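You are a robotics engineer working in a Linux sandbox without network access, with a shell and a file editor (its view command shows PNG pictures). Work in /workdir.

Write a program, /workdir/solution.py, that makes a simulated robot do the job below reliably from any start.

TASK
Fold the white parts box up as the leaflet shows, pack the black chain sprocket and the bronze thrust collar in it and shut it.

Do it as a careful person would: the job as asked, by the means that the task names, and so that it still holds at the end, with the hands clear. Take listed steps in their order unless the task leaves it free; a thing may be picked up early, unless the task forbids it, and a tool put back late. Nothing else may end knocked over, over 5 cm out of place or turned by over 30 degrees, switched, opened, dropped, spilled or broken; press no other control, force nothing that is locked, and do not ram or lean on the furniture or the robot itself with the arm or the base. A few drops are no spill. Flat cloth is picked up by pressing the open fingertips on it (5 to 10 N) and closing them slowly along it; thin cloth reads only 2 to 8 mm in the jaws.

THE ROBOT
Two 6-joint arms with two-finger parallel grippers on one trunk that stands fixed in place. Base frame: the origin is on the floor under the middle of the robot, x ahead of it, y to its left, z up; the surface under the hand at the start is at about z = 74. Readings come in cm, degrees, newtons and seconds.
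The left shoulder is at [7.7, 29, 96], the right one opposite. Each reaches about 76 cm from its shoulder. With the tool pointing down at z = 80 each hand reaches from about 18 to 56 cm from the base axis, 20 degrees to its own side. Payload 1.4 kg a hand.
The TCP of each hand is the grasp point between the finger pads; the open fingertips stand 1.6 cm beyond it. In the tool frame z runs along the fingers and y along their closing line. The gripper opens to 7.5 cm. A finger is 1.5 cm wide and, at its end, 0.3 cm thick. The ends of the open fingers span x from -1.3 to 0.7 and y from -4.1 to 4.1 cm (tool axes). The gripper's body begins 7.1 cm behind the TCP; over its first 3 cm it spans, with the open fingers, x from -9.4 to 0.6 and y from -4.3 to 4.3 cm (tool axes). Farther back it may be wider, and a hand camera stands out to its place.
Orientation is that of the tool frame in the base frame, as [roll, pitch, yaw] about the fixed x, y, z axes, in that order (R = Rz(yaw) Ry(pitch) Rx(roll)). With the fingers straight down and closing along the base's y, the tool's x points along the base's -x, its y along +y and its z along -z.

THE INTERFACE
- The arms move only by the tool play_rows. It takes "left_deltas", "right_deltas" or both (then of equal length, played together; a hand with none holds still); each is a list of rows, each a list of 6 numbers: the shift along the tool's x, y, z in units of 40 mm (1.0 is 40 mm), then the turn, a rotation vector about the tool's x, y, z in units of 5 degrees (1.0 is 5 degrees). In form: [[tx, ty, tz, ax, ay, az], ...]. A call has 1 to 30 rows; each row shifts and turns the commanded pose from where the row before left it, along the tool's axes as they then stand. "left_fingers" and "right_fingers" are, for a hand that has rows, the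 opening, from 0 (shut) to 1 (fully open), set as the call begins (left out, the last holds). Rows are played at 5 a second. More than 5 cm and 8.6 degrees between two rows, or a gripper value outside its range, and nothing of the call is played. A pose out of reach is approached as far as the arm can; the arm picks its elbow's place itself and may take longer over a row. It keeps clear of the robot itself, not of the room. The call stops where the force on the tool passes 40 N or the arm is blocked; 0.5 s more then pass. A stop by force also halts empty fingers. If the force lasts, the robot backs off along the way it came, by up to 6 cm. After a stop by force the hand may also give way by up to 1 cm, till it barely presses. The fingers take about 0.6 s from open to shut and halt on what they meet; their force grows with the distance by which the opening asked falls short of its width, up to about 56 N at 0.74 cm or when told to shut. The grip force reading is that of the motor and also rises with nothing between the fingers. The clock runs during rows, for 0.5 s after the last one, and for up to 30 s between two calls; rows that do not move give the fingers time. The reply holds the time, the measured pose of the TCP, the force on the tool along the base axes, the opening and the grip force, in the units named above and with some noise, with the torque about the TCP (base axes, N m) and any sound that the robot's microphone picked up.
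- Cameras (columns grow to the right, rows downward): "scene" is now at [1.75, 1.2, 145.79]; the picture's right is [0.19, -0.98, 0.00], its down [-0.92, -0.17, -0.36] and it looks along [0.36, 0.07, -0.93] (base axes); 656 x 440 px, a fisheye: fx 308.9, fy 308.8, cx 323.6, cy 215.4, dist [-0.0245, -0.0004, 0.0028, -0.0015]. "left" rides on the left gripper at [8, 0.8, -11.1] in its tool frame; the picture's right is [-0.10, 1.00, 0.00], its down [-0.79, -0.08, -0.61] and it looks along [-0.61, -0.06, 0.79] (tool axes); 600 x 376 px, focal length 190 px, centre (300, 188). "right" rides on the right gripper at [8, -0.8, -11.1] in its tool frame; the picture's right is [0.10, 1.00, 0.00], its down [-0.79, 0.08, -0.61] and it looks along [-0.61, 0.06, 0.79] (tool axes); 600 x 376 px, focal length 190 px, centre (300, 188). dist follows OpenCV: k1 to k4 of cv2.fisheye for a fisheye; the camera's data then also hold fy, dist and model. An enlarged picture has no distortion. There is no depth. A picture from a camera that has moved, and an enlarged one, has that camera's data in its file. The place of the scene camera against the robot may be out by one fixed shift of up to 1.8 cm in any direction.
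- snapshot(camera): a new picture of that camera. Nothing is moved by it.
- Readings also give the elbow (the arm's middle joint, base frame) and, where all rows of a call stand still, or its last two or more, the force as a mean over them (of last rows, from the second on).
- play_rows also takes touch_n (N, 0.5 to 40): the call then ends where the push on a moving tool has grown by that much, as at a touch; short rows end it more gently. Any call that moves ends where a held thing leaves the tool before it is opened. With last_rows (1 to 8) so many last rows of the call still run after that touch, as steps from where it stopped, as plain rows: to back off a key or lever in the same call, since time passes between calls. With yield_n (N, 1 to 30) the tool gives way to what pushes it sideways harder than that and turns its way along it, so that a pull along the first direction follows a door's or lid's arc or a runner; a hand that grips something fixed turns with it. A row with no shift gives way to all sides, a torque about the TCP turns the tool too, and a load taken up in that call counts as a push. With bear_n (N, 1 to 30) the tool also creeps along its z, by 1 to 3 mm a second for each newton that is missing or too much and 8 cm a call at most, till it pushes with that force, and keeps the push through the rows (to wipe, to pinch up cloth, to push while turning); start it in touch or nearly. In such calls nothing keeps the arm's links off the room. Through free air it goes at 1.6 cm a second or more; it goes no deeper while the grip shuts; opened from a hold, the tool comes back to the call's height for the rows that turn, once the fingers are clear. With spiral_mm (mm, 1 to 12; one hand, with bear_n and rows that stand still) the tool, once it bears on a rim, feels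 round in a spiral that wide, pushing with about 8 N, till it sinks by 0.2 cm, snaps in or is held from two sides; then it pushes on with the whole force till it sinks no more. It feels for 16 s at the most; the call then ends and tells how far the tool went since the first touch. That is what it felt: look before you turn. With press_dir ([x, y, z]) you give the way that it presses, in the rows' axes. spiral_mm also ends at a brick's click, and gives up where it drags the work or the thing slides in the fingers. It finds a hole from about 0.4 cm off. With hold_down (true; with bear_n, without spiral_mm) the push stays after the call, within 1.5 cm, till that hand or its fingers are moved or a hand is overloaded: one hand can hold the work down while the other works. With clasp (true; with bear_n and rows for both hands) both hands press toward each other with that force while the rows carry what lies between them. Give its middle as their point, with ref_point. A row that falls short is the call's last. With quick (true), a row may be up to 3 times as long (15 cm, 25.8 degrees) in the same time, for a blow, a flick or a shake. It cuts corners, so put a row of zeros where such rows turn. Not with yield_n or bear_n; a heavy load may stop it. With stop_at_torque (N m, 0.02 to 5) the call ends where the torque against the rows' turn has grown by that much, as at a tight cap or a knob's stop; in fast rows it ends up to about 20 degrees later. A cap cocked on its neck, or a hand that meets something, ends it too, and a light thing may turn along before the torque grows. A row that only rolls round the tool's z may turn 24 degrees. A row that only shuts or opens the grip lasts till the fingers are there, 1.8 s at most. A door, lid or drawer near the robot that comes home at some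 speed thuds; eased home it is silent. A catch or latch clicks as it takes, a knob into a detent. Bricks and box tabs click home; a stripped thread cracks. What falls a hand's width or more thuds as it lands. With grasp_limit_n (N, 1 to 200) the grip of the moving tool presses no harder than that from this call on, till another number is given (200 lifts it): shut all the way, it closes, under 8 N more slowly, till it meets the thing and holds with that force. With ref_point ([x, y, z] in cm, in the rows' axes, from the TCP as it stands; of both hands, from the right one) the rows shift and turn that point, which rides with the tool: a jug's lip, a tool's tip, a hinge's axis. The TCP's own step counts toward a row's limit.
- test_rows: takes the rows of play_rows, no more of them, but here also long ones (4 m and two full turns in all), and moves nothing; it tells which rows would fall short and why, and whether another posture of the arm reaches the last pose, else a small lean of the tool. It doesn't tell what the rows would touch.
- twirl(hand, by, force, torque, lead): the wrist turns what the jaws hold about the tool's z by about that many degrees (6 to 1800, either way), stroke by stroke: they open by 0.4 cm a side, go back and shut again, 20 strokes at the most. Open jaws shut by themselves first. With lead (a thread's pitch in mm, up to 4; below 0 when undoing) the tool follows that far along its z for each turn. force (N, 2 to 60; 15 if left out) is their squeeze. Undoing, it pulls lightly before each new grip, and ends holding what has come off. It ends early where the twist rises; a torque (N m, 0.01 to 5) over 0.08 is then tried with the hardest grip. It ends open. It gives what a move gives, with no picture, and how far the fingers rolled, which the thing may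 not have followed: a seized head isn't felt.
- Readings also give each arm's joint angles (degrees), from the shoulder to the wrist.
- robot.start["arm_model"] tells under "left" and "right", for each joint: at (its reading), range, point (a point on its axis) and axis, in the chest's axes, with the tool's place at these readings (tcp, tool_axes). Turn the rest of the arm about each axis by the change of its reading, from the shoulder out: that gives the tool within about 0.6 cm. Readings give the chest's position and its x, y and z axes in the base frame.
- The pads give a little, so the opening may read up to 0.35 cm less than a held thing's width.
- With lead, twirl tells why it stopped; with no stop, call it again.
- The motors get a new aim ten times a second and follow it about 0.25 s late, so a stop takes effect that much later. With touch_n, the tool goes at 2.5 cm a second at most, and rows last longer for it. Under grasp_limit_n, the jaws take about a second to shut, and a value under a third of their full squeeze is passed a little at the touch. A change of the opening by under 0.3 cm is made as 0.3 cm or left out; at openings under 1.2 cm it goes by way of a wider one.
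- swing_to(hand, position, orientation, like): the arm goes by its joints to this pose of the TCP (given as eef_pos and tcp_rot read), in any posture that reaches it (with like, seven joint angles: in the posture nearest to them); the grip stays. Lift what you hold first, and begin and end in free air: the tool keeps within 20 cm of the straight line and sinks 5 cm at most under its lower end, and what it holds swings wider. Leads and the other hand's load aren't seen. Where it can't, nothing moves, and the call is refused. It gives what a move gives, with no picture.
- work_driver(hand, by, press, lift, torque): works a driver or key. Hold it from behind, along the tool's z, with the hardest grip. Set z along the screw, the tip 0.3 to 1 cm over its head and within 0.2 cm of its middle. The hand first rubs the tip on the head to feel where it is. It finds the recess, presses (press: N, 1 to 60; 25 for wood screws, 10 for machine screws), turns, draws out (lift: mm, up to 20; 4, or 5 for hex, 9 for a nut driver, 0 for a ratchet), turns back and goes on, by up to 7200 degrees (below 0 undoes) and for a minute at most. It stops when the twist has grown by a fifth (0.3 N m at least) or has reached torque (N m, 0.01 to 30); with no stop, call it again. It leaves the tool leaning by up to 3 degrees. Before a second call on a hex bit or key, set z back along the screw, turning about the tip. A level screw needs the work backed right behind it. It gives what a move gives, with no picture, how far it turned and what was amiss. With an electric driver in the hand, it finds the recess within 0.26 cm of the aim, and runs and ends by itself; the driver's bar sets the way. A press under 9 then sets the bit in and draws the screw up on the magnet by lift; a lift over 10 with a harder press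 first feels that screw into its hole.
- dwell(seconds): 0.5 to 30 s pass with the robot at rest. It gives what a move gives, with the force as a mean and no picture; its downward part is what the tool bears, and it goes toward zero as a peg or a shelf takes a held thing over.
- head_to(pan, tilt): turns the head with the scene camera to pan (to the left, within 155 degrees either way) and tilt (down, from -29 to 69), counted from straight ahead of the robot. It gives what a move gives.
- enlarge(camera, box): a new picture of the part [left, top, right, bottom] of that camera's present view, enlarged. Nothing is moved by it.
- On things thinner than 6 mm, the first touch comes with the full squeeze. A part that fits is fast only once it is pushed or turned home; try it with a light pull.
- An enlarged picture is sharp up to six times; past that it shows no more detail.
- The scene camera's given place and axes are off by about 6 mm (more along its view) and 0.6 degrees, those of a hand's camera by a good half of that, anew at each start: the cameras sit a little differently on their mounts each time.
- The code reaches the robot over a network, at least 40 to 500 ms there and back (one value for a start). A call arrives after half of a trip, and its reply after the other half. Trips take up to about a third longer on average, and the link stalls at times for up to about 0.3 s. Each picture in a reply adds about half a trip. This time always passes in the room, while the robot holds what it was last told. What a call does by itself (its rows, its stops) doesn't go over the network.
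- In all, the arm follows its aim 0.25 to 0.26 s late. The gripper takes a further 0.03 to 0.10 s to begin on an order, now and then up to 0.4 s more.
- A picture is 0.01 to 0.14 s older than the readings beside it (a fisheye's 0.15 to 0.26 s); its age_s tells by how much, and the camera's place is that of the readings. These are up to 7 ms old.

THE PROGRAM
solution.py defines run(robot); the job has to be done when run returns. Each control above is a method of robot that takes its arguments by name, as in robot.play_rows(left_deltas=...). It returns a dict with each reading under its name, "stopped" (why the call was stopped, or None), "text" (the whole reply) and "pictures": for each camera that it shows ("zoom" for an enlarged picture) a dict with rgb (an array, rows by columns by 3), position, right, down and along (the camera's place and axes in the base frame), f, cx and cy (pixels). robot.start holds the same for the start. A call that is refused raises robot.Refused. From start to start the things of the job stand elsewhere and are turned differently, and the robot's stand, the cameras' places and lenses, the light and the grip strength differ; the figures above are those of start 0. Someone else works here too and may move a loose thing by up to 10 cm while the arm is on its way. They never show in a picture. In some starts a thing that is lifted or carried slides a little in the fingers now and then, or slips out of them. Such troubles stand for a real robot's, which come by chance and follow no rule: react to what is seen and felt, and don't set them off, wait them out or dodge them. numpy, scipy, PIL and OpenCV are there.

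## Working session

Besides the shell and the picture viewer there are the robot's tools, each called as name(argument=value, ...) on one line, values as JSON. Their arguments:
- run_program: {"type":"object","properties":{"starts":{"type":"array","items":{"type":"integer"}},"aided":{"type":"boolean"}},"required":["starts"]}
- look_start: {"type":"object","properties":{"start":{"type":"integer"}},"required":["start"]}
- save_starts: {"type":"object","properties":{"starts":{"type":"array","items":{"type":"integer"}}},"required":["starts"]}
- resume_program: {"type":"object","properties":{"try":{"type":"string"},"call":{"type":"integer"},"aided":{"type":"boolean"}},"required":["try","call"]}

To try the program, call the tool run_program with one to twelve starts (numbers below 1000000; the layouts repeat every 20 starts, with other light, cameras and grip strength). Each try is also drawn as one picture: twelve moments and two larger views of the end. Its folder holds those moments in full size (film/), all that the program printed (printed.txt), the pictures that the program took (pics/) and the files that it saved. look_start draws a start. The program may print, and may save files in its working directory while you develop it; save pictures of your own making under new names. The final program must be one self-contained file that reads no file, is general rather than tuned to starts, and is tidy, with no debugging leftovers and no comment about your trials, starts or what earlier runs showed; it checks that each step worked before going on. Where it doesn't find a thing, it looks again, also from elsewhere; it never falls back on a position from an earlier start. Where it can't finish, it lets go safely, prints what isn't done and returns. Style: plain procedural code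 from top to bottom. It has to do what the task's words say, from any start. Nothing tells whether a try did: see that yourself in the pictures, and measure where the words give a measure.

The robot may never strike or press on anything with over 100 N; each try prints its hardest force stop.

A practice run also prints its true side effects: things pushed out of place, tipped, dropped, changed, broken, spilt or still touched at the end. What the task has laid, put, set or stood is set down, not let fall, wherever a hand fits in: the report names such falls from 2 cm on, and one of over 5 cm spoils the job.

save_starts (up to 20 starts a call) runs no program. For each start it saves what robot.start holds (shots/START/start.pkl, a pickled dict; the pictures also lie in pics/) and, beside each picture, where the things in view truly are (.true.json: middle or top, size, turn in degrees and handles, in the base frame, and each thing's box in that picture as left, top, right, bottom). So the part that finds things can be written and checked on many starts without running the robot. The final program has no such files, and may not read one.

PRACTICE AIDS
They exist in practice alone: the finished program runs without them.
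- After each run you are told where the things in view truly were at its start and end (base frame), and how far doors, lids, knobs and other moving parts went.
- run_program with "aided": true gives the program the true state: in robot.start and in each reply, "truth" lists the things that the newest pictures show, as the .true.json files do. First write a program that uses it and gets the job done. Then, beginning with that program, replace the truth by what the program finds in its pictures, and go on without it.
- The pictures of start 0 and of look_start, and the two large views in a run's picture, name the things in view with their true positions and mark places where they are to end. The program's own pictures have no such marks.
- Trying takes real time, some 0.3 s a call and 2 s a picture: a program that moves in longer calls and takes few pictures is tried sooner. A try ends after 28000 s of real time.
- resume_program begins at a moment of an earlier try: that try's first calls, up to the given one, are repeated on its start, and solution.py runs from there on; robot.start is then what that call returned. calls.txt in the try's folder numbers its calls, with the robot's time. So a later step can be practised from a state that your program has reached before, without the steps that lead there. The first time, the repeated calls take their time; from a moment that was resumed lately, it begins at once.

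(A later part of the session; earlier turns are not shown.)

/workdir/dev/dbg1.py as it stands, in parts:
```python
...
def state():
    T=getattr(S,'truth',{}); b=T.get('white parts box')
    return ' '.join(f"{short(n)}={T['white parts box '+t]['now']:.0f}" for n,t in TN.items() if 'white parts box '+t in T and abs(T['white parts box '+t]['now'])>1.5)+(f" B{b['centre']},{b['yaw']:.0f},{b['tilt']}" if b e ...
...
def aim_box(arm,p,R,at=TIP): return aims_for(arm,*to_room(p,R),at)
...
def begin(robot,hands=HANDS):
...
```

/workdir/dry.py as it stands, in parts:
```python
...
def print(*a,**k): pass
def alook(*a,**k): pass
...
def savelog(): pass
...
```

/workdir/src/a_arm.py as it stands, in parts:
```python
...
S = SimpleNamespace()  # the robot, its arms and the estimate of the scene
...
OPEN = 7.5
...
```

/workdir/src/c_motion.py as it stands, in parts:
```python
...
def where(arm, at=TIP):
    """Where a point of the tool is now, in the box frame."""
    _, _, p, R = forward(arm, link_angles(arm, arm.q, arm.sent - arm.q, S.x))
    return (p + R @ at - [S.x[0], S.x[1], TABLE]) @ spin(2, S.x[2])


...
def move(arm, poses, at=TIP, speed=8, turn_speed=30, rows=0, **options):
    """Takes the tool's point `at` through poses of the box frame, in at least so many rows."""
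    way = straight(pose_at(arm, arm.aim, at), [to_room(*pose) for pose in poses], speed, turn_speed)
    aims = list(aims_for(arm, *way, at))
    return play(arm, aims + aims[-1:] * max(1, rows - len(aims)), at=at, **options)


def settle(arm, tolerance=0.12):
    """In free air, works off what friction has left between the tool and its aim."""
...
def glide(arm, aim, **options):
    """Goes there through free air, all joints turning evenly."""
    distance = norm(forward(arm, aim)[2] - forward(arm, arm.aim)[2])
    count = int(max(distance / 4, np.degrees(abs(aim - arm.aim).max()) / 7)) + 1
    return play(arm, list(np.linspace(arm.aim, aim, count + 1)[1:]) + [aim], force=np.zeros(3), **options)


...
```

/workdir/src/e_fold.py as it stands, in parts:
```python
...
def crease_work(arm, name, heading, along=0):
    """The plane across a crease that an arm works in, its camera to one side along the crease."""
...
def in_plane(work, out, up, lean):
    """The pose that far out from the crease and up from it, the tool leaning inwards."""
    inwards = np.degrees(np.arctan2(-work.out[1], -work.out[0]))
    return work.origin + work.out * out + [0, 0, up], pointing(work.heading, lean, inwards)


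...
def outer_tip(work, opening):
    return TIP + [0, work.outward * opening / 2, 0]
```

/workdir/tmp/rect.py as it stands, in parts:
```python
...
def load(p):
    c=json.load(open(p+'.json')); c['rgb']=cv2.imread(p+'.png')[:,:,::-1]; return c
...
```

```bash
cd /workdir; cat src/d_vision.py; cat dev/dbg0.py; cat dry.py mont.py
```

```text
# ---------------------------------------------------------------- seeing the box

def make_view(name, picture):
    """A picture, its camera's data and the state of the arms as it was taken."""
    return SimpleNamespace(
        name=name, rgb=picture["rgb"], dist=picture.get("dist"),
        white=cv2.GaussianBlur(picture["rgb"][:, :, 2].astype(np.float32), (0, 0), 0.6),
        f=np.array([picture["f"], picture.get("fy", picture["f"])]),
        centre=np.array([picture["cx"], picture["cy"]]) - 0.5,
        p=np.array(picture["position"], float),
        R=Rotation.from_matrix(np.array([picture[k] for k in ("right", "down", "along")]).T).as_matrix(),
        arms={arm.hand: (arm.q, arm.sent - arm.q, arm.opening) for arm in S.arms.values()})


def link_angles(arm, q, pull, x):
    """Where the links truly are when the motors read q and are pulled that far further."""
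    return q + x[MOUNT[arm.hand]][:6] + sag(arm, q) - BACKLASH * np.clip(pull, -0.03, 0.03)


def turning(axes, pivots):
    """Twists (turn, then shift of the origin) of rotations about these lines."""
    return np.c_[axes, np.cross(pivots, axes)]


def shifting(axes):
    return np.c_[0 * axes, axes]


def camera_pose(view, x):
    """The camera's true place and axes, and how each entry of the estimate would move it."""
    twists, mount = np.zeros((len(x), 6)), x[MOUNT[view.name]][-6:]
    if view.name == "scene":
        eye, axes, frame = view.p + mount[:3], matrix(mount[3:]) @ view.R, np.eye(3)
        twists[PLAY] = np.r_[shifting(frame) * 5, turning(frame, eye) * 0.05]
    else:
        arm, (q, pull, _) = S.arms[view.name], view.arms[view.name]
        _, _, p, R = forward(arm, q)
        points, joint_axes, tcp, frame = forward(arm, link_angles(arm, q, pull, x) + x[PLAY])
        eye = tcp + frame @ ((view.p - p) @ R + mount[:3])
        axes = frame @ matrix(mount[3:]) @ R.T @ view.R
        twists[PLAY] = twists[MOUNT[view.name]][:6] = turning(joint_axes, points)
    twists[MOUNT[view.name]][-6:] = np.r_[shifting(frame.T), turning(frame.T, eye)]
    return eye, axes, twists


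def project(view, eye, axes, points):
    x, y, z = np.moveaxis((points - eye) @ axes, -1, 0)
    if view.dist is None:
        scale = 1 / np.maximum(z, 0.1)
    else:
        r = np.maximum(np.hypot(x, y), 1e-9)
        t = np.arctan2(r, z)
        scale = t * np.polyval([*view.dist[::-1], 1], t * t) / r
    return np.stack([x * scale, y * scale], -1) * view.f + view.centre


def sample(image, pixels):
    return map_coordinates(image, [pixels[..., 1], pixels[..., 0]], order=1, mode="nearest")


def in_plain_view(view, x, eye, points, pixels):
    """Which points lie in the picture and are hidden by neither arm."""
    height, width = view.white.shape
    free = np.all((pixels > 4) & (pixels < [width - 5, height - 5]), -1)
    rays = (points - eye) / norm(points - eye)[..., None]
    for hand, (q, pull, opening) in view.arms.items():
        if hand == view.name:
            rows, across = pixels[..., 1], abs(pixels[..., 0] - 300)
            free &= (rows < 150) | (across > np.interp(rows, *FINGERS_IN_PICTURE) + 9 * opening)
        else:
            centres, radii = balls(S.arms[hand], link_angles(S.arms[hand], q, pull, x), opening)
            along = np.clip(rays @ (centres - eye).T, 0, norm(points - eye)[..., None])
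            free &= np.all(norm(centres - eye) ** 2 - along ** 2 > (radii + 0.8) ** 2, -1)
    return free


FINGERS_IN_PICTURE = ([150, 200, 240, 275, 376], [12, 38, 70, 125, 135])  # row, half width when shut


def panels_on_rays(frames, eye, points, owners, margin):
    """Whether another panel lies before, or behind, each point as seen from the eye."""
    before, behind = np.zeros((2, len(points)), bool)
    for k, (R, t) in enumerate(zip(*frames[:2])):
        start, rays = (eye - t) @ R, (points - eye) @ R
        reach = -start[2] / np.where(abs(rays[:, 2]) < 1e-6, 1e-6, rays[:, 2])
        outline = np.array(PANELS[NAMES[k]][3])
        sides = np.roll(outline, -1, axis=0) - outline
        outward = sides[:, ::-1] * [1, -1] / norm(sides)[:, None]
        beyond = (start + rays * reach[:, None])[:, :2] @ outward.T - (outline * outward).sum(1)
        hit = (beyond.max(1) < margin) & (owners != k) & (reach > 0)
        before |= hit & (reach < 1)
        behind |= hit & (reach >= 1)
    return before, behind


def edges_in_view(view, x):
    """The rims of the white faces that should stand out against something darker."""
    frames, (eye, axes, twists) = panel_frames(x), camera_pose(view, x)
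    R = frames[0][EDGE_PANEL]
    points = np.einsum("nij,nj->ni", R, EDGE) + frames[1][EDGE_PANEL]
    outward = np.einsum("nij,nj->ni", R, EDGE_OUT)
    distance = norm(eye - points)
    to_eye = (eye - points) / distance[:, None]
    facing = (to_eye * R[:, :, 2]).sum(1)
    face = R[:, :, 2] * np.sign(facing)[:, None]
    points = points + HALF_CARD * face
    pixels = project(view, eye, axes, points)
    slopes = np.stack([project(view, eye, axes, points + 0.01 * e) - pixels for e in np.eye(3)], -1) * 100
    along = np.einsum("nij,nj->ni", slopes, np.cross(face, outward))
    across = along[:, ::-1] * [1, -1] / (norm(along)[:, None] + 1e-9)
    across *= np.sign(np.einsum("ni,nij,nj->n", across, slopes, outward))[:, None]
    gradient = np.einsum("ni,nij->nj", across, slopes)
    cut_width = -2 * HALF_CARD * (gradient * face).sum(1)
    outside = points + 2.5 * gradient / (norm(gradient)[:, None] ** 2 + 1e-9)
    hidden = panels_on_rays(frames, eye, points, EDGE_PANEL, 0.15)[0]
    covered, backed = panels_on_rays(frames, eye, outside, EDGE_PANEL, 0.15)
    seen = (abs(facing) > 0.15) & ~hidden & ~covered & (~backed | (cut_width > 1.2))
    seen &= in_plain_view(view, x, eye, points, pixels) & ((points - eye) @ axes[:, 2] > 2)
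    box = np.zeros_like(twists)
    box[:2], box[2:17] = shifting(np.eye(3)[:2]), turning(*frames[2:])
    wrench = np.c_[np.cross(points, gradient), gradient]
    jacobian = wrench @ (box - twists).T
    jacobian[:, CREASES] *= MOVES[EDGE_PANEL, 1:]
    return SimpleNamespace(seen=seen, points=points, outward=outward, pixels=pixels, across=across,
                           jacobian=jacobian)


def find_steps(view, pixels, across, reach):
    """The offset and height of the best step from white to dark within reach of each pixel."""
    half = max(2, int(reach / 2))
    offsets = np.arange(-2 * reach - half, 2 * reach + half + 1) * 0.5
    profiles = sample(view.white, pixels[:, None] + across[:, None] * offsets[:, None])
    kernel = np.r_[np.ones(half), 0, -np.ones(half)] / half
    steps = np.lib.stride_tricks.sliding_window_view(profiles, len(kernel), axis=1) @ kernel
    offsets = offsets[half:-half]
    best = np.clip((steps * (1 - 0.3 * (offsets / reach) ** 2)).argmax(1), 1, len(offsets) - 2)
    low, peak, high = (steps[np.arange(len(best)), best + k] for k in (-1, 0, 1))
    return offsets[best] + np.clip(0.25 * (low - high) / np.minimum(low - 2 * peak + high, -1e-6), -0.5, 0.5), peak


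def fit(view, x, prior, covariance, reaches):
    """Moves the estimate x until the edges lie on the picture's. Also tells which of them do."""
    trust = np.linalg.inv(covariance)
    for reach in reaches:
        edges = edges_in_view(view, x)
        offset, height = find_steps(view, edges.pixels, edges.across, reach)
        found = edges.seen & (height > 8)
        J, change = edges.jacobian, np.zeros(len(x))
        for scale in np.maximum(0.5, reach * 0.5 * 0.7 ** np.arange(5)):
            weight = 0.15 * found / (1 + ((offset - J @ change) / scale) ** 2) ** 2 / scale ** 2
            information = (J.T * weight) @ J + trust
            change = np.linalg.solve(information, (J.T * weight) @ offset + trust @ (prior - x))
        x = x + change
    return x, np.linalg.inv(information), edges.seen, found & (abs(offset - J @ change) < 1)


def start_estimate(x, y, yaw):
    hand = np.r_[np.radians([2, 2, 2, 2.5, 2.5, 2.5]), 0.35, 0.3, 0.4, np.radians([0.4] * 3)]
    S.x = np.r_[x, y, yaw, np.zeros(50)]
    S.cov = np.diag(np.r_[2, 2, 0.05, [0.002] * 14, hand, hand, [1.2] * 3, [0.012] * 3, [1] * 6] ** 2)


def loosen(slots, spread):
    """Makes the estimate that much less sure of these entries."""
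    S.cov[slots, slots] += np.diag(np.broadcast_to(np.square(spread), np.shape(S.x[slots])))


def forget_play():
    S.x[PLAY] = S.cov[PLAY] = S.cov[:, PLAY] = 0
    loosen(PLAY, np.radians([0.1, 0.1, 0.1, 0.25, 0.25, 0.25]))


def fingertip_pixel(view, expected):
    """The apex of the dark finger that points up the picture near this pixel, or None."""
    corner = np.round(expected).astype(int) - 16
    patch = view.rgb[corner[1]:corner[1] + 36, corner[0]:corner[0] + 33, 0].astype(np.float32)
    patch = cv2.GaussianBlur(cv2.resize(patch, None, fx=4, fy=4, interpolation=cv2.INTER_CUBIC), (0, 0), 2)
    finger, ground = np.percentile(patch[-8:], 10), np.median(patch)
    labels = cv2.connectedComponents((patch < (finger + ground) / 2).astype(np.uint8))[1]
    rows, columns = np.nonzero(labels == labels[-1, patch[-1].argmin()])
    if ground < 1.6 * finger or rows.min() < 4 or np.sum(rows == rows.min() + 12) > 28:
        return None
    return corner + (np.array([columns[rows < rows.min() + 5].mean(), rows.min() - 0.5]) - 1.5) / 4


def fit_fingertips(view):
    """Places a hand's camera against its own fingertips."""
    arm, slots = S.arms[view.name], np.r_[MOUNT[view.name]][6:]
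    _, _, p, R = forward(arm, link_angles(arm, *view.arms[arm.hand][:2], S.x) + S.x[PLAY])
    for side in (-1, 1):
        tip = p + R @ (APEX * [1, side, 1] + [0, side * arm.opening / 2, 0])
        expected, *moved = [project(view, *camera_pose(view, x)[:2], tip)
                            for x in [S.x, *(S.x + 1e-4 * np.eye(len(S.x))[slots])]]
        found = fingertip_pixel(view, expected)
        if found is not None:
            J = np.zeros((2, len(S.x)))
            J[:, slots] = (moved - expected).T / 1e-4
            gain = S.cov @ J.T @ np.linalg.inv(J @ S.cov @ J.T + 0.4 ** 2 * np.eye(2))
            S.x, S.cov = S.x + gain @ (found - expected), S.cov - gain @ J @ S.cov


APEX = np.array([0.6, 0.15, 1.6])
import pickle, time, json
np.set_printoptions(precision=2, suppress=True, linewidth=200)
def overlay(view,x,good=None,k=2):
    e=edges_in_view(view,x); im=cv2.resize(view.rgb[:,:,::-1],None,fx=k,fy=k,interpolation=cv2.INTER_CUBIC)
    for i in np.where(e.seen)[0]:
        cv2.circle(im,tuple(((e.pixels[i]+0.5)*k*4-2).round().astype(int).tolist()),5,(0,200,0) if good is None or good[i] else (0,0,255),-1,shift=2)
    return im
import sys,json,pickle
src=open('solution.py').read(); exec(src)
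n=int(sys.argv[1]); st=pickle.load(open(f'shots/{n}/start.pkl','rb'))
T={}
for c in ['scene','left','right']:
    for t in json.load(open(f'shots/{n}/pics/000_{c}.true.json'))['things']: T[t['name']]=t
def body_gap(c,r):
    d=np.c_[c[:,0]-16.2,c[:,2]-86.0]; return (norm(np.maximum(d,0))+np.minimum(d.max(1),0)-r).min()
class Mock:
    Refused=RuntimeError
    def __init__(s):
        s.start=dict(st,truth=list(T.values()),text=''); s.A={h:make_arm(st,h) for h in HANDS}; s.q={h:np.radians(st[h+'_joint angles'])[JOINTS] for h in HANDS}; s.op={h:7.5 for h in HANDS}; s.t=0
    def rep(s,**k):
        r=dict(text='',stopped=None,truth=list(T.values()),pictures=dict(st['pictures'],zoom=st['pictures']['scene']),time_s=s.t)
        for h in HANDS:
            _,_,p,R=forward(s.A[h],s.q[h])
            r.update({h+'_eef_pos':p,h+'_tcp_rot':Rotation.from_matrix(R).as_euler('xyz',degrees=True),h+'_force':[0,0,0],h+'_opening':max(s.op[h],0.2),h+'_gripper_force':0})
        return r
    def swing_to(s,hand,position,orientation,like=None):
        s.q[hand]=np.radians(like)[JOINTS]; return s.rep()
    def __getattr__(s,n): return lambda **k: s.rep()
M=Mock()
def play(arm,aims,opening=None,force=None,at=TIP,**o):
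    if opening is not None: M.op[arm.hand]=opening
    Q=np.array(aims); c,r=balls(arm,Q,M.op[arm.hand]); c2,r2=balls(other(arm),other(arm).aim,M.op[other(arm).hand])
    w=[(norm(c[:,:,None]-c2)-r[:,None]-r2).min(),min(body_gap(k,r) for k in c),slack(arm,Q).min(),(c[:,2:,2]-r[2:]).min()-TABLE]
    if w[0]<5 or w[1]<1 or w[2]<2 or w[3]<0:
        import traceback; ln=[(f.name,f.lineno-src[:src.rindex('def '+f.name+'(')].count('\n')) for f in traceback.extract_stack()[1:-1] if f.name not in('<module>','move','glide') and 'def '+f.name+'(' in src]
        real_print('TIGHT',ln,arm.hand,'arms/body/joint/table',np.round(w,1),np.degrees(Q[slack(arm,Q).argmin()]).round())
    arm.aim=arm.sent=M.q[arm.hand]=Q[-1]; M.t+=0.2*len(Q)+0.5; read(M.rep()); return True
real_print=print
def print(*a,**k): pass
def alook(*a,**k): pass
def zoom(*a,**k): pass
def savelog(): pass
def savej(): pass
run(M); real_print('dry ok',M.t)
import sys,glob,cv2,numpy as np
# usage: mont.py run pattern [first:last] [cols] [width]
d=sorted(glob.glob(f'runs/{int(sys.argv[1]):03d}_*'))[0]; fs=sorted(glob.glob(f'{d}/pics/*{sys.argv[2]}*.png'),key=lambda f:int(f.split('/')[-1].split('_')[0]))
if len(sys.argv)>3: fs=eval(f'fs[{sys.argv[3]}]') if ':' in sys.argv[3] else [fs[int(i)] for i in sys.argv[3].split(',')]
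cols=int(sys.argv[4]) if len(sys.argv)>4 else 3; W=int(sys.argv[5]) if len(sys.argv)>5 else 440
ims=[]
for f in fs:
    im=cv2.imread(f); im=cv2.resize(im,(W,int(W*im.shape[0]/im.shape[1])),interpolation=cv2.INTER_AREA); im=(255*(im/255.)**0.8).astype(np.uint8)
    cv2.putText(im,f.split('/')[-1][:-4],(4,14),0,.5,(0,255,255)); ims.append(im)
rows=[]
for i in range(0,len(ims),cols):
    r=ims[i:i+cols];H=max(x.shape[0] for x in r); r=[cv2.copyMakeBorder(x,0,H-x.shape[0],0,0,0) for x in r]; r+=[r[0]*0]*(cols-len(r)); rows.append(np.hstack(r))
cv2.imwrite('tmp/a.png',np.vstack(rows)); print(len(fs))
```

```bash
cd /workdir; cat tmp/ops1.py; echo -------; cat tmp/ops2.py; echo ------; cat tmp/x1.py; ls runs start0/pics shots/0 shots/0/pics
```

```text
def drag(arm,goal,heading=180,v=0,F=6):
    R=pointing(heading)
    glide(arm,aim_box(arm,[0,v,8],R),opening=OPEN); alook(arm)
    move(arm,[([0,v,1.0],R)]); settle(arm); move(arm,[([0,v,.3],R)],force=[0,0,-F],rows=3,speed=3); say('pressed',arm)
    d=np.r_[goal[:2]-S.x[:2],0]; S.x[POSE]=goal[0],goal[1],np.radians(goal[2]); d=d@spin(2,S.x[2])/norm(d)
    arm.force=spin(2,S.x[2])@(d*F*0.6+[0,0,-F])
    move(arm,[([0,v,.3],R)],speed=8,turn_speed=20); say('dragged',arm)
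    move(arm,[([0,v,.3],R)],force=[0,0,-F],rows=2); say('dragged',arm)
    move(arm,[([0,v,.5],R)],force=[0,0,0],rows=2); move(arm,[([0,v,8],R)]); alook(arm); say('up',arm)
def lift(w,tops=(12,25,40),limit=5,F=20,l0=-3,clear=0.6):
    arm=w.arm; inner=lambda op:outer_tip(w,-op); d=OPEN-w.length-clear; gap=w.length+d
    print('LIFT',w.name,limit,F,l0)
    glide(arm,aim_box(arm,*in_plane(w,-d,4,l0),inner(OPEN)),opening=OPEN); alook(arm)
    move(arm,[in_plane(w,-d,1.0,l0)],inner(OPEN)); settle(arm); say('above',arm,inner(OPEN))
    P=lambda a:in_plane(w,-d,0.15,a)
    move(arm,[P(l0)],inner(OPEN),speed=3,force=[0,0,-F/3],rows=3)
    move(arm,[P(l0)],inner(OPEN),speed=3,force=[0,0,-F],rows=3); say('pressed',arm,inner(OPEN)); print('   outer',where(arm,inner(-OPEN)))
    move(arm,[P(l0)],inner(gap),rows=8,opening=0,grasp_limit_n=limit); say('squeeze',arm,inner(arm.opening))
    for top in tops:
        move(arm,[P(top)],inner(gap-.2),turn_speed=25); say('lifted %d'%top,arm,inner(arm.opening))
    move(arm,[P(top)],inner(OPEN),opening=OPEN,force=[0,0,-5],rows=3,grasp_limit_n=200)
    move(arm,[in_plane(w,-d,4,top/2)],inner(OPEN),force=[0,0,0]); say('free',arm,inner(OPEN))
def flatten(w):
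    arm=w.arm
    move(arm,[in_plane(w,w.length-1.5,5,0)],opening=0); move(arm,[in_plane(w,w.length-1.5,.15,0)],force=[0,0,-8]); move(arm,[in_plane(w,w.length-1.5,5,0)],force=[0,0,0]); say('flat')
-------
def lift(w,tops=(12,25,40),F=20,sq=0.35,share=0.75):
    arm=w.arm; L=w.length; op=L+0.9; outer=outer_tip(w,op)
    print('LIFT',w.name,F,sq,share)
    glide(arm,aim_box(arm,*in_plane(w,L+.7,4,-7),outer),opening=op); alook(arm)
    move(arm,[in_plane(w,L+.7,0.4,-7)],outer); settle(arm); say('above',arm,outer)
    move(arm,[in_plane(w,L+.7,-.15,-7)],outer,force=[0,0,-3],rows=2); say('down',arm,outer)
    move(arm,[in_plane(w,L-.4,-.15,-7)],outer,force=[0,0,-3]-w.out*2,speed=3); say('slid',arm,outer); alook(arm)
    at=outer_tip(w,op*(1-2*share))
    move(arm,[in_plane(w,L-op*share,-.15+.3*share,-2.5)],at,force=[0,0,-F],rows=5); say('pressed',arm,outer); print('   inner',where(arm,outer_tip(w,-op)))
    op=L+sq; inner=outer_tip(w,-op); P=lambda a:in_plane(w,-sq-.15,0.15,a)
    move(arm,[P(-2.5)],inner,rows=3,opening=op); say('squeeze',arm,inner); print('   grip',S.grip[arm.hand])
    for top in tops:
        move(arm,[P(top)],inner,turn_speed=25); say('lifted %d'%top,arm,inner); print('   grip',S.grip[arm.hand])
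    move(arm,[P(top)],inner,opening=OPEN,force=[0,0,-5],rows=3)
    move(arm,[in_plane(w,0,4,top/2)],inner,force=[0,0,0]); say('free',arm,inner)
------
def lift(w,top=35):
    arm=w.arm; inner=lambda op:outer_tip(w,-op); d=OPEN-w.length-0.9; gap=w.length+d
    glide(arm,aim_box(arm,*in_plane(w,-d,5,-3),inner(OPEN)),opening=OPEN); alook(arm)
    move(arm,[in_plane(w,-d,1.2,-3)],inner(OPEN)); say('above',arm,inner(OPEN))
    P=lambda a:in_plane(w,-d,0.15,a)
    move(arm,[P(-3)],inner(OPEN),speed=3,force=[0,0,-6],rows=3)
    move(arm,[P(-3)],inner(gap+.2),speed=3,force=[0,0,-20],rows=3,opening=gap+.2)
    move(arm,[P(-3)],inner(gap-.1),rows=5,opening=0,grasp_limit_n=10); say('squeeze',arm,inner(arm.opening))
    move(arm,[P(top)],inner(gap-.2),turn_speed=20); say('lifted',arm,inner(arm.opening))
    move(arm,[P(top)],inner(OPEN),opening=OPEN,force=[0,0,-5],rows=3,grasp_limit_n=200)
    move(arm,[in_plane(w,-d,4,top/2)],inner(OPEN),force=[0,0,0]); say('free',arm,inner(OPEN))
def pinch(w,lean,op=4):
    arm=w.arm; a=np.radians(angle(w.name)); l=np.radians(lean); ex,ez=w.length*np.cos(a),w.length*np.sin(a)-0.15
    depth=min(3.2,(ez-0.1)/np.cos(l)); tx,tz=ex+depth*np.sin(l),ez-depth*np.cos(l)
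    move(arm,[in_plane(w,tx+1.5,ez+1.5,lean)],outer_tip(w,op),opening=op); alook(arm)
    move(arm,[in_plane(w,tx+1.5,tz,lean),in_plane(w,tx-0.1,tz,lean)],outer_tip(w,op),speed=4); say('under',arm,outer_tip(w,op))
    w.r=w.length-depth
    move(arm,[on_flap(w,w.r,90+lean,lean)],opening=0,rows=6,speed=3,grasp_limit_n=20); say('pinched %.1f'%depth,arm)
def bend(w,a0,a1,hold=0):
    arm=w.arm
    move(arm,[on_flap(w,w.r-0.1,a,a-90) for a in np.linspace(a0,a1,int(abs(a1-a0)/5.5)+2)[1:]],opening=0,grasp_limit_n=40); say('bent %d'%a1,arm)
    if hold: read(S.robot.dwell(seconds=hold))
def unbend(w,a1,a2):
    arm=w.arm
    move(arm,[on_flap(w,w.r-0.1,a,a-90) for a in np.linspace(a1,a2,int(abs(a1-a2)/5.5)+2)[1:]]); say('back %d'%a2,arm)
    move(arm,[on_flap(w,w.r,a2,a2-90)],opening=4,rows=3,grasp_limit_n=200)
    move(arm,[on_flap(w,w.length+2,a2,a2-90)]); say('free',arm); alook(arm)
def run(robot):
    begin(robot,['left']); arm=S.arms['left']
    w=crease_work(arm,('side',1),90)
    lift(w,40); alook(arm)
    pinch(w,-25); bend(w,65,90); unbend(w,90,65)
    pinch(w,-20); bend(w,70,110); unbend(w,110,70)
    pinch(w,-20); bend(w,70,110,20); unbend(w,110,70)
    pinch(w,-15); bend(w,75,130); unbend(w,130,85)
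    pinch(w,-5); bend(w,85,142); zoom(); unbend(w,142,95)
    savelog()
runs:
002_start1
003_start1
004_start1
005_start1
006_start1
007_start19
008_start19
009_start6
010_start6
011_start6
012_start6
013_start6
014_start6
015_start6
016_start6
017_start6
018_start6
019_start6
020_start6
021_start6
022_start6
023_start0
024_start1
024_start6
025_start0
026_start0
026_start13
027_start0
028_start0

shots/0:
pics
start.pkl

shots/0/pics:
000_left.json
000_left.png
000_left.true.json
000_right.json
000_right.png
000_right.true.json
000_scene.json
000_scene.png
000_scene.true.json

start0/pics:
000_left.json
000_left.png
000_right.json
000_right.png
000_scene.json
000_scene.png
```

View /workdir/start0/pics/000_scene.png

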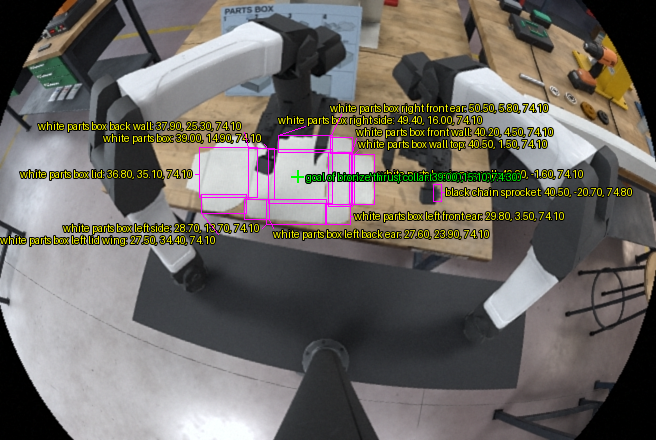

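```bash
cd /workdir; ls tmp pics | head -80; cat runs/028_start0/printed.txt | tail -70
```

```text
pics:

tmp:
a.png
an.py
an2.py
an3.py
an4.py
an5.py
an6.py
cal.pkl
cal1.py
cal2.py
fitout.py
g.py
lay.py
m0.png
m1.png
ops1.py
ops2.py
r.py
rect.py
t1.py
t2.py
t3.py
t4.py
t5.py
t6.py
top.py
x1.py
   grip 0.2
76 free l [-7.65 -0.05  4.07] aim [-7.64 -0.01  4.14] F [ 4. -2. -2.] op 7.49 s-=18 B[37.5, 14.2, 74.2],4,0
LIFT ('wing', 1) 14 0.35 0.75
  look l 107 109 dpose [ 0.03 -0.08] -0.7 tip [0.04 0.16 0.  ] {}
84 above l [12.66 21.9   0.51] aim [12.61 22.    0.54] F [ 5.  0. -1.] op 5.62 s-=18 B[37.5, 14.2, 74.2],4,0
86 down l [12.73 21.95  0.35] aim [12.61 22.   -0.01] F [-1. -2.  7.] op 5.58 s-=18 B[37.5, 14.2, 74.2],4,0
87 slid l [12.51 21.99  0.29] aim [11.51 22.   -0.01] F [ 7. -1.  2.] op 5.62 s-=18 B[37.5, 14.2, 74.2],4,0
  look l 105 105 dpose [-0.   -0.03] -0.6 tip [ 0.07 -0.06  0.  ] {}
89 pressed l [12.47 21.85  0.45] aim [11.91 22.    0.03] F [ 4. -1. 13.] op 5.62 s-=18 B[37.4, 14.2, 74.2],4,0
   inner [ 6.9  21.87  0.58]
90 squeeze l [ 6.89 21.88  0.52] aim [ 6.73 22.    0.29] F [-4. -2. 14.] op 5.0 s-=18 B[37.4, 14.2, 74.2],4,0
   grip 0.7
91 lifted 12 l [ 6.74 22.    0.62] aim [ 6.73 22.    0.29] F [ 3. -0. 14.] op 4.97 s-=18 B[37.4, 14.2, 74.2],4,0
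   grip 0.1
93 lifted 25 l [ 6.58 21.85  0.66] aim [ 6.73 22.    0.29] F [-0. -1. 16.] op 4.97 s-=18 B[37.4, 14.2, 74.2],4,0
   grip 0.0
94 lifted 40 l [ 6.15 22.08  0.36] aim [ 6.72 22.    0.29] F [-6. -2. 25.] op 4.9 s-=18 B[37.4, 14.2, 74.2],4,0
   grip 0.0
97 free l [ 7.6  22.13  4.35] aim [ 7.23 22.    4.14] F [-4. -1.  0.] op 7.49 s-=18 B[37.5, 14.2, 74.2],4,0
LIFT ('wing', -1) 26 0.35 0.5
  look l 101 101 dpose [-0.05 -0.08] -0.2 tip [0.19 0.1  0.  ] {}
105 above l [-12.74  22.09   0.56] aim [-12.59  22.     0.54] F [-0. -1.  2.] op 5.62 s-=18 B[37.5, 14.2, 74.2],4,0
106 down l [-13.07  22.13  -0.11] aim [-12.59  22.    -0.01] F [-0. -1.  7.] op 5.58 s-=18 B[37.5, 14.2, 74.2],4,0
107 slid l [-11.4   22.12  -0.05] aim [-11.49  22.    -0.01] F [-4. -2.  3.] op 5.62 s-=18 B[37.7, 14.2, 74.2],4,0
  look l 86 86 dpose [-0.14 -0.06] -0.8 tip [-0.35 -0.1   0.  ] {}
109 pressed l [-11.99  21.96   0.07] aim [-11.88  22.     0.02] F [-5. -3. 27.] op 5.58 s-=18 B[37.7, 14.2, 74.2],4,0
   inner [-6.41 22.03  0.26]
110 squeeze l [-7.03 22.04  0.36] aim [-6.71 22.    0.3 ] F [ 4. -1. 19.] op 5.29 s-=18 B[37.7, 14.2, 74.2],4,0
   grip 15.6
112 lifted 12 l [-6.54 22.01  0.37] aim [-6.7  22.    0.29] F [-4. -4. 27.] op 5.22 s-=18 w-=18 B[37.7, 14.2, 74.2],4,0
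   grip 12.7
113 lifted 25 l [-6.11 21.99  0.49] aim [-6.71 22.    0.29] F [-3. -2. 29.] op 5.11 s-=18 w-=33 B[37.7, 14.2, 74.2],4,0
   grip 5.5
115 lifted 40 l [-5.79 22.    0.34] aim [-6.71 22.    0.28] F [-2. -1. 29.] op 4.82 s-=18 w-=15 B[37.7, 14.2, 74.2],4,0
   grip 0.0
118 free l [-7.09 21.97  4.19] aim [-7.2  22.    4.14] F [ 3. -1. -1.] op 7.49 s-=18 w-=15 B[37.7, 14.2, 74.2],4,0
LIFT flap 20 0.35 0.75
  look l 131 131 dpose [-0.02 -0.31] -1.1 tip [-0.22  0.27  0.  ] {}
129 above l [-0.19 32.83  0.34] aim [ 0.01 32.91  0.54] F [ 3.  1. -2.] op 5.62 s-=18 w-=15 B[37.7, 14.2, 74.2],4,0
130 down l [-0.02 32.97  0.39] aim [ 0.01 32.91 -0.01] F [ 0. -0.  7.] op 5.58 s-=18 w-=15 B[37.7, 14.2, 74.2],4,0
131 slid l [-0.16 32.96  0.31] aim [ 0.01 31.81 -0.01] F [2. 6. 2.] op 5.62 s-=18 w-=15 B[37.7, 14.2, 74.2],4,0
  look l 97 97 dpose [ 0.08 -0.13] -0.7 tip [ 0.05 -0.17 -0.  ] {}
133 pressed l [ 0.07 32.68  0.41] aim [ 0.01 32.2   0.03] F [ 3.  3. 18.] op 5.62 s-=18 w-=15 B[37.7, 14.2, 74.2],4,0
   inner [ 0.04 27.07  0.59]
134 squeeze l [ 0.03 27.12  0.55] aim [ 0.01 27.    0.29] F [-1. -4. 16.] op 5.11 s-=18 w-=15 B[37.7, 14.2, 74.2],4,0
   grip 1.5
136 lifted 12 l [-0.02 27.12  0.6 ] aim [ 0.01 27.    0.29] F [ 2.  1. 18.] op 5.08 s-=18 w-=15 B[37.7, 14.2, 74.2],4,0
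   grip 0.1
137 lifted 25 l [-0.06 26.99  0.6 ] aim [ 0.01 26.99  0.29] F [ 0. -1. 24.] op 5.0 s-=18 w-=15 B[37.7, 14.2, 74.2],4,0
   grip 0.0
139 lifted 40 l [-0.04 26.93  0.58] aim [ 0.01 26.99  0.29] F [-4.  0. 22.] op 4.97 s-=18 w-=15 B[37.7, 14.2, 74.2],4,0
   grip 0.1
142 free l [ 0.03 27.62  4.08] aim [ 0.01 27.49  4.14] F [ 0. -1. -2.] op 7.49 s-=18 w-=15 B[37.7, 14.1, 74.2],4,0
LIFT inner 20 0.35 0.75
  look l 88 88 dpose [0.29 0.13] -0.6 tip [-0.25 -0.16 -0.01] {}
151 above l [ -0.09 -19.93   0.49] aim [  0.01 -19.91   0.54] F [ 2. -2.  0.] op 6.26 s-=18 w-=15 B[37.7, 14.1, 74.2],4,0
152 down l [ -0.06 -20.11   0.38] aim [  0.01 -19.91  -0.01] F [-5.  5.  8.] op 6.26 s-=18 w-=15 B[37.7, 14.1, 74.2],4,0
153 slid l [ -0.35 -20.11   0.42] aim [  0.01 -18.81  -0.01] F [ 2. -8.  3.] op 6.3 s-=18 w-=15 B[37.7, 14.1, 74.2],4,0
  look l 68 68 dpose [ 0.27 -0.05] -1.2 tip [ 0.19  0.18 -0.01] {}
155 pressed l [  0.07 -19.83   0.38] aim [  0.01 -19.2    0.01] F [ 1. -2. 18.] op 6.26 s-=18 w-=15 B[37.7, 14.1, 74.2],4,0
   inner [  0.07 -13.57   0.54]
156 squeeze l [  0.12 -13.53   0.45] aim [  0.01 -13.35   0.29] F [-3.  4. 22.] op 5.69 s-=18 w-=15 B[37.7, 14.1, 74.2],4,0
   grip 1.0
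158 lifted 12 l [ -0.03 -13.43   0.57] aim [  0.01 -13.34   0.29] F [ 2. -3. 19.] op 5.62 s-=18 w-=15 B[37.7, 14.1, 74.2],4,0
   grip 0.1
159 lifted 25 l [ -0.06 -13.28   0.59] aim [  0.01 -13.34   0.29] F [ 2. -2. 18.] op 5.62 s-=18 w-=15 B[37.7, 14.1, 74.2],4,0
   grip 0.0
160 lifted 40 l [ -0.08 -13.2    0.67] aim [  0.01 -13.34   0.29] F [ 1. -1. 18.] op 5.54 s-=18 w-=15 B[37.7, 14.1, 74.2],4,0
   grip 0.0
163 free l [  0.06 -13.92   4.47] aim [  0.01 -13.84   4.14] F [-6.  4. -0.] op 7.45 s-=18 w-=15 B[37.8, 14.4, 74.2],4,0
```

```bash
cd /workdir; python3 - <<'E'
import json
for t in json.load(open('shots/0/pics/000_scene.true.json'))['things']:
    if any(k in t['name'] for k in ('inner','lid flap','sprocket','collar')) or t['name']=='white parts box': print(t)
E
cat > tmp/ops3.py <<'E'
def brief(tag,w,at):
    arm=w.arm; p=where(arm,at)-w.origin
    print(f"  {tag}: out {p@w.out:.2f} z {p[2]+.15:.2f} oz {where(arm,outer_tip(w,arm.opening))[2]:.2f} Fz {arm.felt[2]:.0f} op {arm.opening:.2f} g {S.grip[arm.hand]:.0f} |",state().split(' B')[0])
def lift(w,tops=(4,12,25),limit=10,F=25,l0=-6,d=0.9,clear=0.5,slow=5):
    arm=w.arm; inner=lambda op:outer_tip(w,-op); gap=w.length+d; op=min(gap+clear,OPEN)
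    print('LIFT',w.name,'limit',limit,'F',F,'l0',l0,'slow',slow)
    glide(arm,aim_box(arm,*in_plane(w,-d,4,l0),inner(op)),opening=op); alook(arm,quiet=True)
    move(arm,[in_plane(w,-d,1.2,l0)],inner(op)); settle(arm)
    P=lambda a:in_plane(w,-d,0.15,a)
    move(arm,[P(l0)],inner(op),speed=3,force=[0,0,-F/3],rows=3)
    move(arm,[P(l0)],inner(op),speed=3,force=[0,0,-F],rows=3); brief('pressed',w,inner(op))
    move(arm,[P(l0)],inner(gap),rows=4,opening=0,grasp_limit_n=limit); brief('squeeze',w,inner(arm.opening))
    for k,top in enumerate(tops):
        move(arm,[P(top)],inner(gap-.1),turn_speed=25 if k else slow); brief('lift%d'%top,w,inner(arm.opening))
    move(arm,[P(top)],inner(OPEN),opening=OPEN,force=[0,0,-5],rows=3,grasp_limit_n=200)
    move(arm,[in_plane(w,-d,4,top/2)],inner(OPEN),force=[0,0,0]); brief('free',w,inner(OPEN))
def flatten(w):
    arm=w.arm
    move(arm,[in_plane(w,w.length-1.5,5,0)],opening=0); move(arm,[in_plane(w,w.length-1.5,.15,0)],force=[0,0,-8]); move(arm,[in_plane(w,w.length-1.5,5,0)],force=[0,0,0])
E
cat tmp/ops3.py - <<'E' | ./b.sh
def run(robot):
    begin(robot,['left']); arm=S.arms['left']
    lift(crease_work(arm,('side',1),90))
    lift(crease_work(arm,('wing',1),90,22),limit=8)
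    lift(crease_work(arm,'flap',180),limit=14,F=28)
    lift(crease_work(arm,'inner',180),limit=8,F=20)
    savelog()
E
python3 dry.py 0
```

```text
{'name': 'white parts box', 'centre': [39.0, 14.9, 74.1], 'size': [15.3, 15.3, 0.3], 'yaw': 6.0, 'tilt': 0, 'foot_top_z': [74.0, 74.3], 'box': [268, 149, 332, 203]}
{'name': 'black chain sprocket', 'centre': [40.5, -20.7, 74.8], 'size': [5.4, 5.4, 1.6], 'yaw': -58.0, 'tilt': 0, 'foot_top_z': [74.0, 75.6], 'box': [433, 184, 441, 201]}
{'name': 'bronze thrust collar', 'centre': [61.5, -8.5, 74.8], 'size': [5.2, 5.2, 1.6], 'yaw': -108.0, 'tilt': 0, 'foot_top_z': [74.0, 75.6]}
{'name': 'white parts box inner wall', 'centre': [40.9, -1.6, 74.1], 'handles': [[41.1, -3.5, 74.1]], 'moves': 'turns', 'axis': [-0.99, -0.11, 0.0], 'pivot': [40.6, 1.1, 74.1], 'now': -0.0, 'shut_open': [90.0, 0.0], 'box': [351, 154, 374, 204]}
dry ok 74.49999999999999
```

run_program(starts=[0], aided=true)

```text
start 0: the program ran to its end; ended at 98 s after 63 calls; force stops 0; side effects: none; picture: runs/029_start0/film.png
truly, at the start (base frame, cm): white parts box middle [39.0, 14.9, 74.1], turned 6.0 degrees; black chain sprocket middle [40.5, -20.7, 74.8], turned -58.0 degrees; white parts box inside top [39.0, 15.1, 74.3], turned 6.0 degrees; bronze thrust collar middle [61.5, -8.5, 74.8], turned -108.0 degrees; white parts box left side middle [28.7, 13.7, 74.1], turned to -0.0 degrees (shut 90.0, open 0.0); white parts box inner wall middle [40.9, -1.6, 74.1], turned to -0.0 degrees (shut 90.0, open 0.0); white parts box left front ear middle [29.8, 3.5, 74.1], turned to -0.0 degrees (shut 90.0, open 0.0); white parts box wall top middle [40.5, 1.5, 74.1], turned to -0.0 degrees (shut 90.0, open 0.0); white parts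 box left back ear middle [27.6, 23.9, 74.1], turned to 0.0 degrees (shut 90.0, open 0.0); white parts box front wall middle [40.2, 4.5, 74.1], turned to -0.0 degrees (shut 90.0, open 0.0); white parts box back wall middle [37.9, 25.3, 74.1], turned to -0.0 degrees (shut 90.0, open 0.0); white parts box right side middle [49.4, 16.0, 74.1], turned to -0.0 degrees (shut 90.0, open 0.0); white parts box right front ear middle [50.5, 5.8, 74.1], turned to -0.0 degrees (shut 90.0, open 0.0); white parts box left lid wing middle [27.5, 34.4, 74.1], turned to 0.0 degrees (shut 90.0, open 0.0); white parts box right back ear middle [48.2, 26.2, 74.1], turned to 0.0 degrees (shut 90.0, open 0.0); white parts box lid middle [36.8, 35.1, 74.1], turned to 0.0 degrees (shut 90.0, open 0.0)
truly, at the end (base frame, cm): white parts box middle [38.4, 14.8, 74.2], turned 7.0 degrees; black chain sprocket middle [40.5, -20.7, 74.8], turned -58.0 degrees; white parts box inside top [38.4, 15.0, 74.3], turned 7.0 degrees; bronze thrust collar middle [61.5, -8.5, 74.8], turned -108.0 degrees; white parts box inner wall middle [40.4, -1.6, 74.4], turned to 6.6 degrees (shut 90.0, open 0.0); white parts box wall top middle [40.0, 1.4, 74.2], turned to -0.5 degrees (shut 90.0, open 0.0); white parts box front wall middle [39.7, 4.4, 74.2], turned to 0.0 degrees (shut 90.0, open 0.0); white parts box right front ear middle [50.0, 5.8, 74.5], turned to 0.1 degrees (shut 90.0, open 0.0); white parts box left front ear middle [29.3, 3.4, 74.2], turned to 0.1 degrees (shut 90.0, open 0.0); white parts box right side middle [48.8, 16.0, 74.5], turned to 6.9 degrees (shut 90.0, open 0.0); white parts box left side middle [28.1, 13.6, 74.2], turned to 0.0 degrees (shut 90.0, open 0.0); white parts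 box back wall middle [37.2, 25.1, 74.1], turned to 0.0 degrees (shut 90.0, open 0.0); white parts box right back ear middle [47.5, 26.2, 74.5], turned to 0.0 degrees (shut 90.0, open 0.0); white parts box left back ear middle [26.9, 23.7, 74.2], turned to 0.0 degrees (shut 90.0, open 0.0); white parts box lid middle [36.0, 35.0, 74.1], turned to 0.0 degrees (shut 90.0, open 0.0); white parts box right lid wing middle [45.2, 36.4, 74.4], turned to 7.1 degrees (shut 90.0, open 0.0)
truly, parts that move: white parts box left side turns from 90 (shut) to 0 (open) degrees: -0 at the start, -0 to -0 on the way, 0 at the end; white parts box inner wall turns from 90 (shut) to 0 (open) degrees: -0 at the start, -0 to 26.1 on the way, 6.6 at the end; white parts box left front ear turns from 90 (shut) to 0 (open) degrees: -0 at the start, -0 to 0.1 on the way, 0.1 at the end; white parts box wall top turns from 90 (shut) to 0 (open) degrees: -0 at the start, -0.5 to 2 on the way, -0.5 at the end; white parts box left back ear turns from 90 (shut) to 0 (open) degrees: 0 at the start, 0 to 0 on the way, 0 at the end; white parts box front wall turns from 90 (shut) to 0 (open) degrees: -0 at the start, -0.1 to -0 on the way, 0 at the end; white parts box back wall turns from 90 (shut) to 0 (open) degrees: -0 at the start, -0 to -0 on the way, 0 at the end; white parts box right side turns from 90 (shut) to 0 (open) degrees: -0 at the start, -0 to 29.2 on the way, 6.9 at the end
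  look l 196 197 dpose [ 0. -0.] -0.0 tip [ 0.27 -0.1   0.66] {}
  look l 56 86 dpose [ 0.01 -0.  ] -0.1 tip [-0.01  0.    0.02] {}
mount [ 0.24  0.43 -0.28] [-0.23 -0.38 -0.38] [ 0.82 -2.65  1.62 -1.92  1.67  0.21]
LIFT ('side', 1) limit 10 F 25 l0 -6 slow 5
  pressed: out -0.51 z 0.60 oz 0.01 Fz 28 op 6.80 g 0 | 
  squeeze: out 0.75 z 0.39 oz 0.11 Fz 23 op 5.15 g 5 | 
  lift4: out 0.59 z 0.50 oz 1.03 Fz 22 op 5.00 g 9 | s+=9
  lift12: out 0.37 z 0.51 oz 1.67 Fz 21 op 5.00 g 9 | s+=17
  lift25: out 0.10 z 0.50 oz 2.64 Fz 20 op 5.00 g 8 | s+=29
  free: out -0.69 z 4.33 oz 5.99 Fz 1 op 7.49 g 0 | s+=7
LIFT ('wing', 1) limit 8 F 25 l0 -6 slow 5
  pressed: out -1.13 z 0.59 oz -0.06 Fz 31 op 6.01 g 0 | s+=7
  squeeze: out 0.55 z 0.43 oz 0.17 Fz 24 op 4.32 g 5 | s+=7
  lift4: out 0.13 z 0.44 oz 0.83 Fz 22 op 4.28 g 7 | s+=7 w+=9
  lift12: out -0.07 z 0.48 oz 1.45 Fz 22 op 4.28 g 6 | s+=7 w+=17
  lift25: out -0.46 z 0.49 oz 2.29 Fz 18 op 4.28 g 6 | s+=7 w+=29
  free: out -0.72 z 4.26 oz 5.89 Fz 0 op 7.49 g 0 | s+=7 w+=7
LIFT flap limit 14 F 28 l0 -6 slow 5
  pressed: out -0.91 z 0.38 oz -0.08 Fz 32 op 6.01 g 0 | s+=7 w+=7
  squeeze: out 0.09 z 0.51 oz 0.27 Fz 28 op 4.82 g 10 | s+=7 w+=7
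  lift4: out 0.18 z 0.54 oz 1.04 Fz 26 op 4.75 g 15 | flap=10 s+=7 w+=7
  lift12: out 0.20 z 0.59 oz 1.70 Fz 24 op 4.72 g 14 | flap=18 s+=7 w+=7
  lift25: out 0.09 z 0.47 oz 2.57 Fz 30 op 4.64 g 10 | flap=32 s+=7 w+=7
  free: out -0.91 z 4.12 oz 5.80 Fz -3 op 7.45 g 0 | flap=10 s+=7 w+=7
LIFT inner limit 8 F 20 l0 -6 slow 5
  pressed: out -0.93 z 0.73 oz 0.16 Fz 26 op 6.70 g 0 | s+=7 w+=7
  squeeze: out 0.56 z 0.47 oz 0.26 Fz 20 op 4.97 g 8 | s+=7 w+=7
  lift4: out 0.54 z 0.58 oz 1.03 Fz 19 op 4.97 g 7 | inner=8 s+=7 w+=7
  lift12: out 0.42 z 0.64 oz 1.74 Fz 18 op 4.93 g 5 | inner=15 s+=7 w+=7
  lift25: out 0.34 z 0.74 oz 2.84 Fz 18 op 4.90 g 5 | top=2 inner=26 s+=7 w+=7
  free: out -0.53 z 4.42 oz 6.09 Fz 0 op 7.45 g 0 | inner=7 s+=7 w+=7
```

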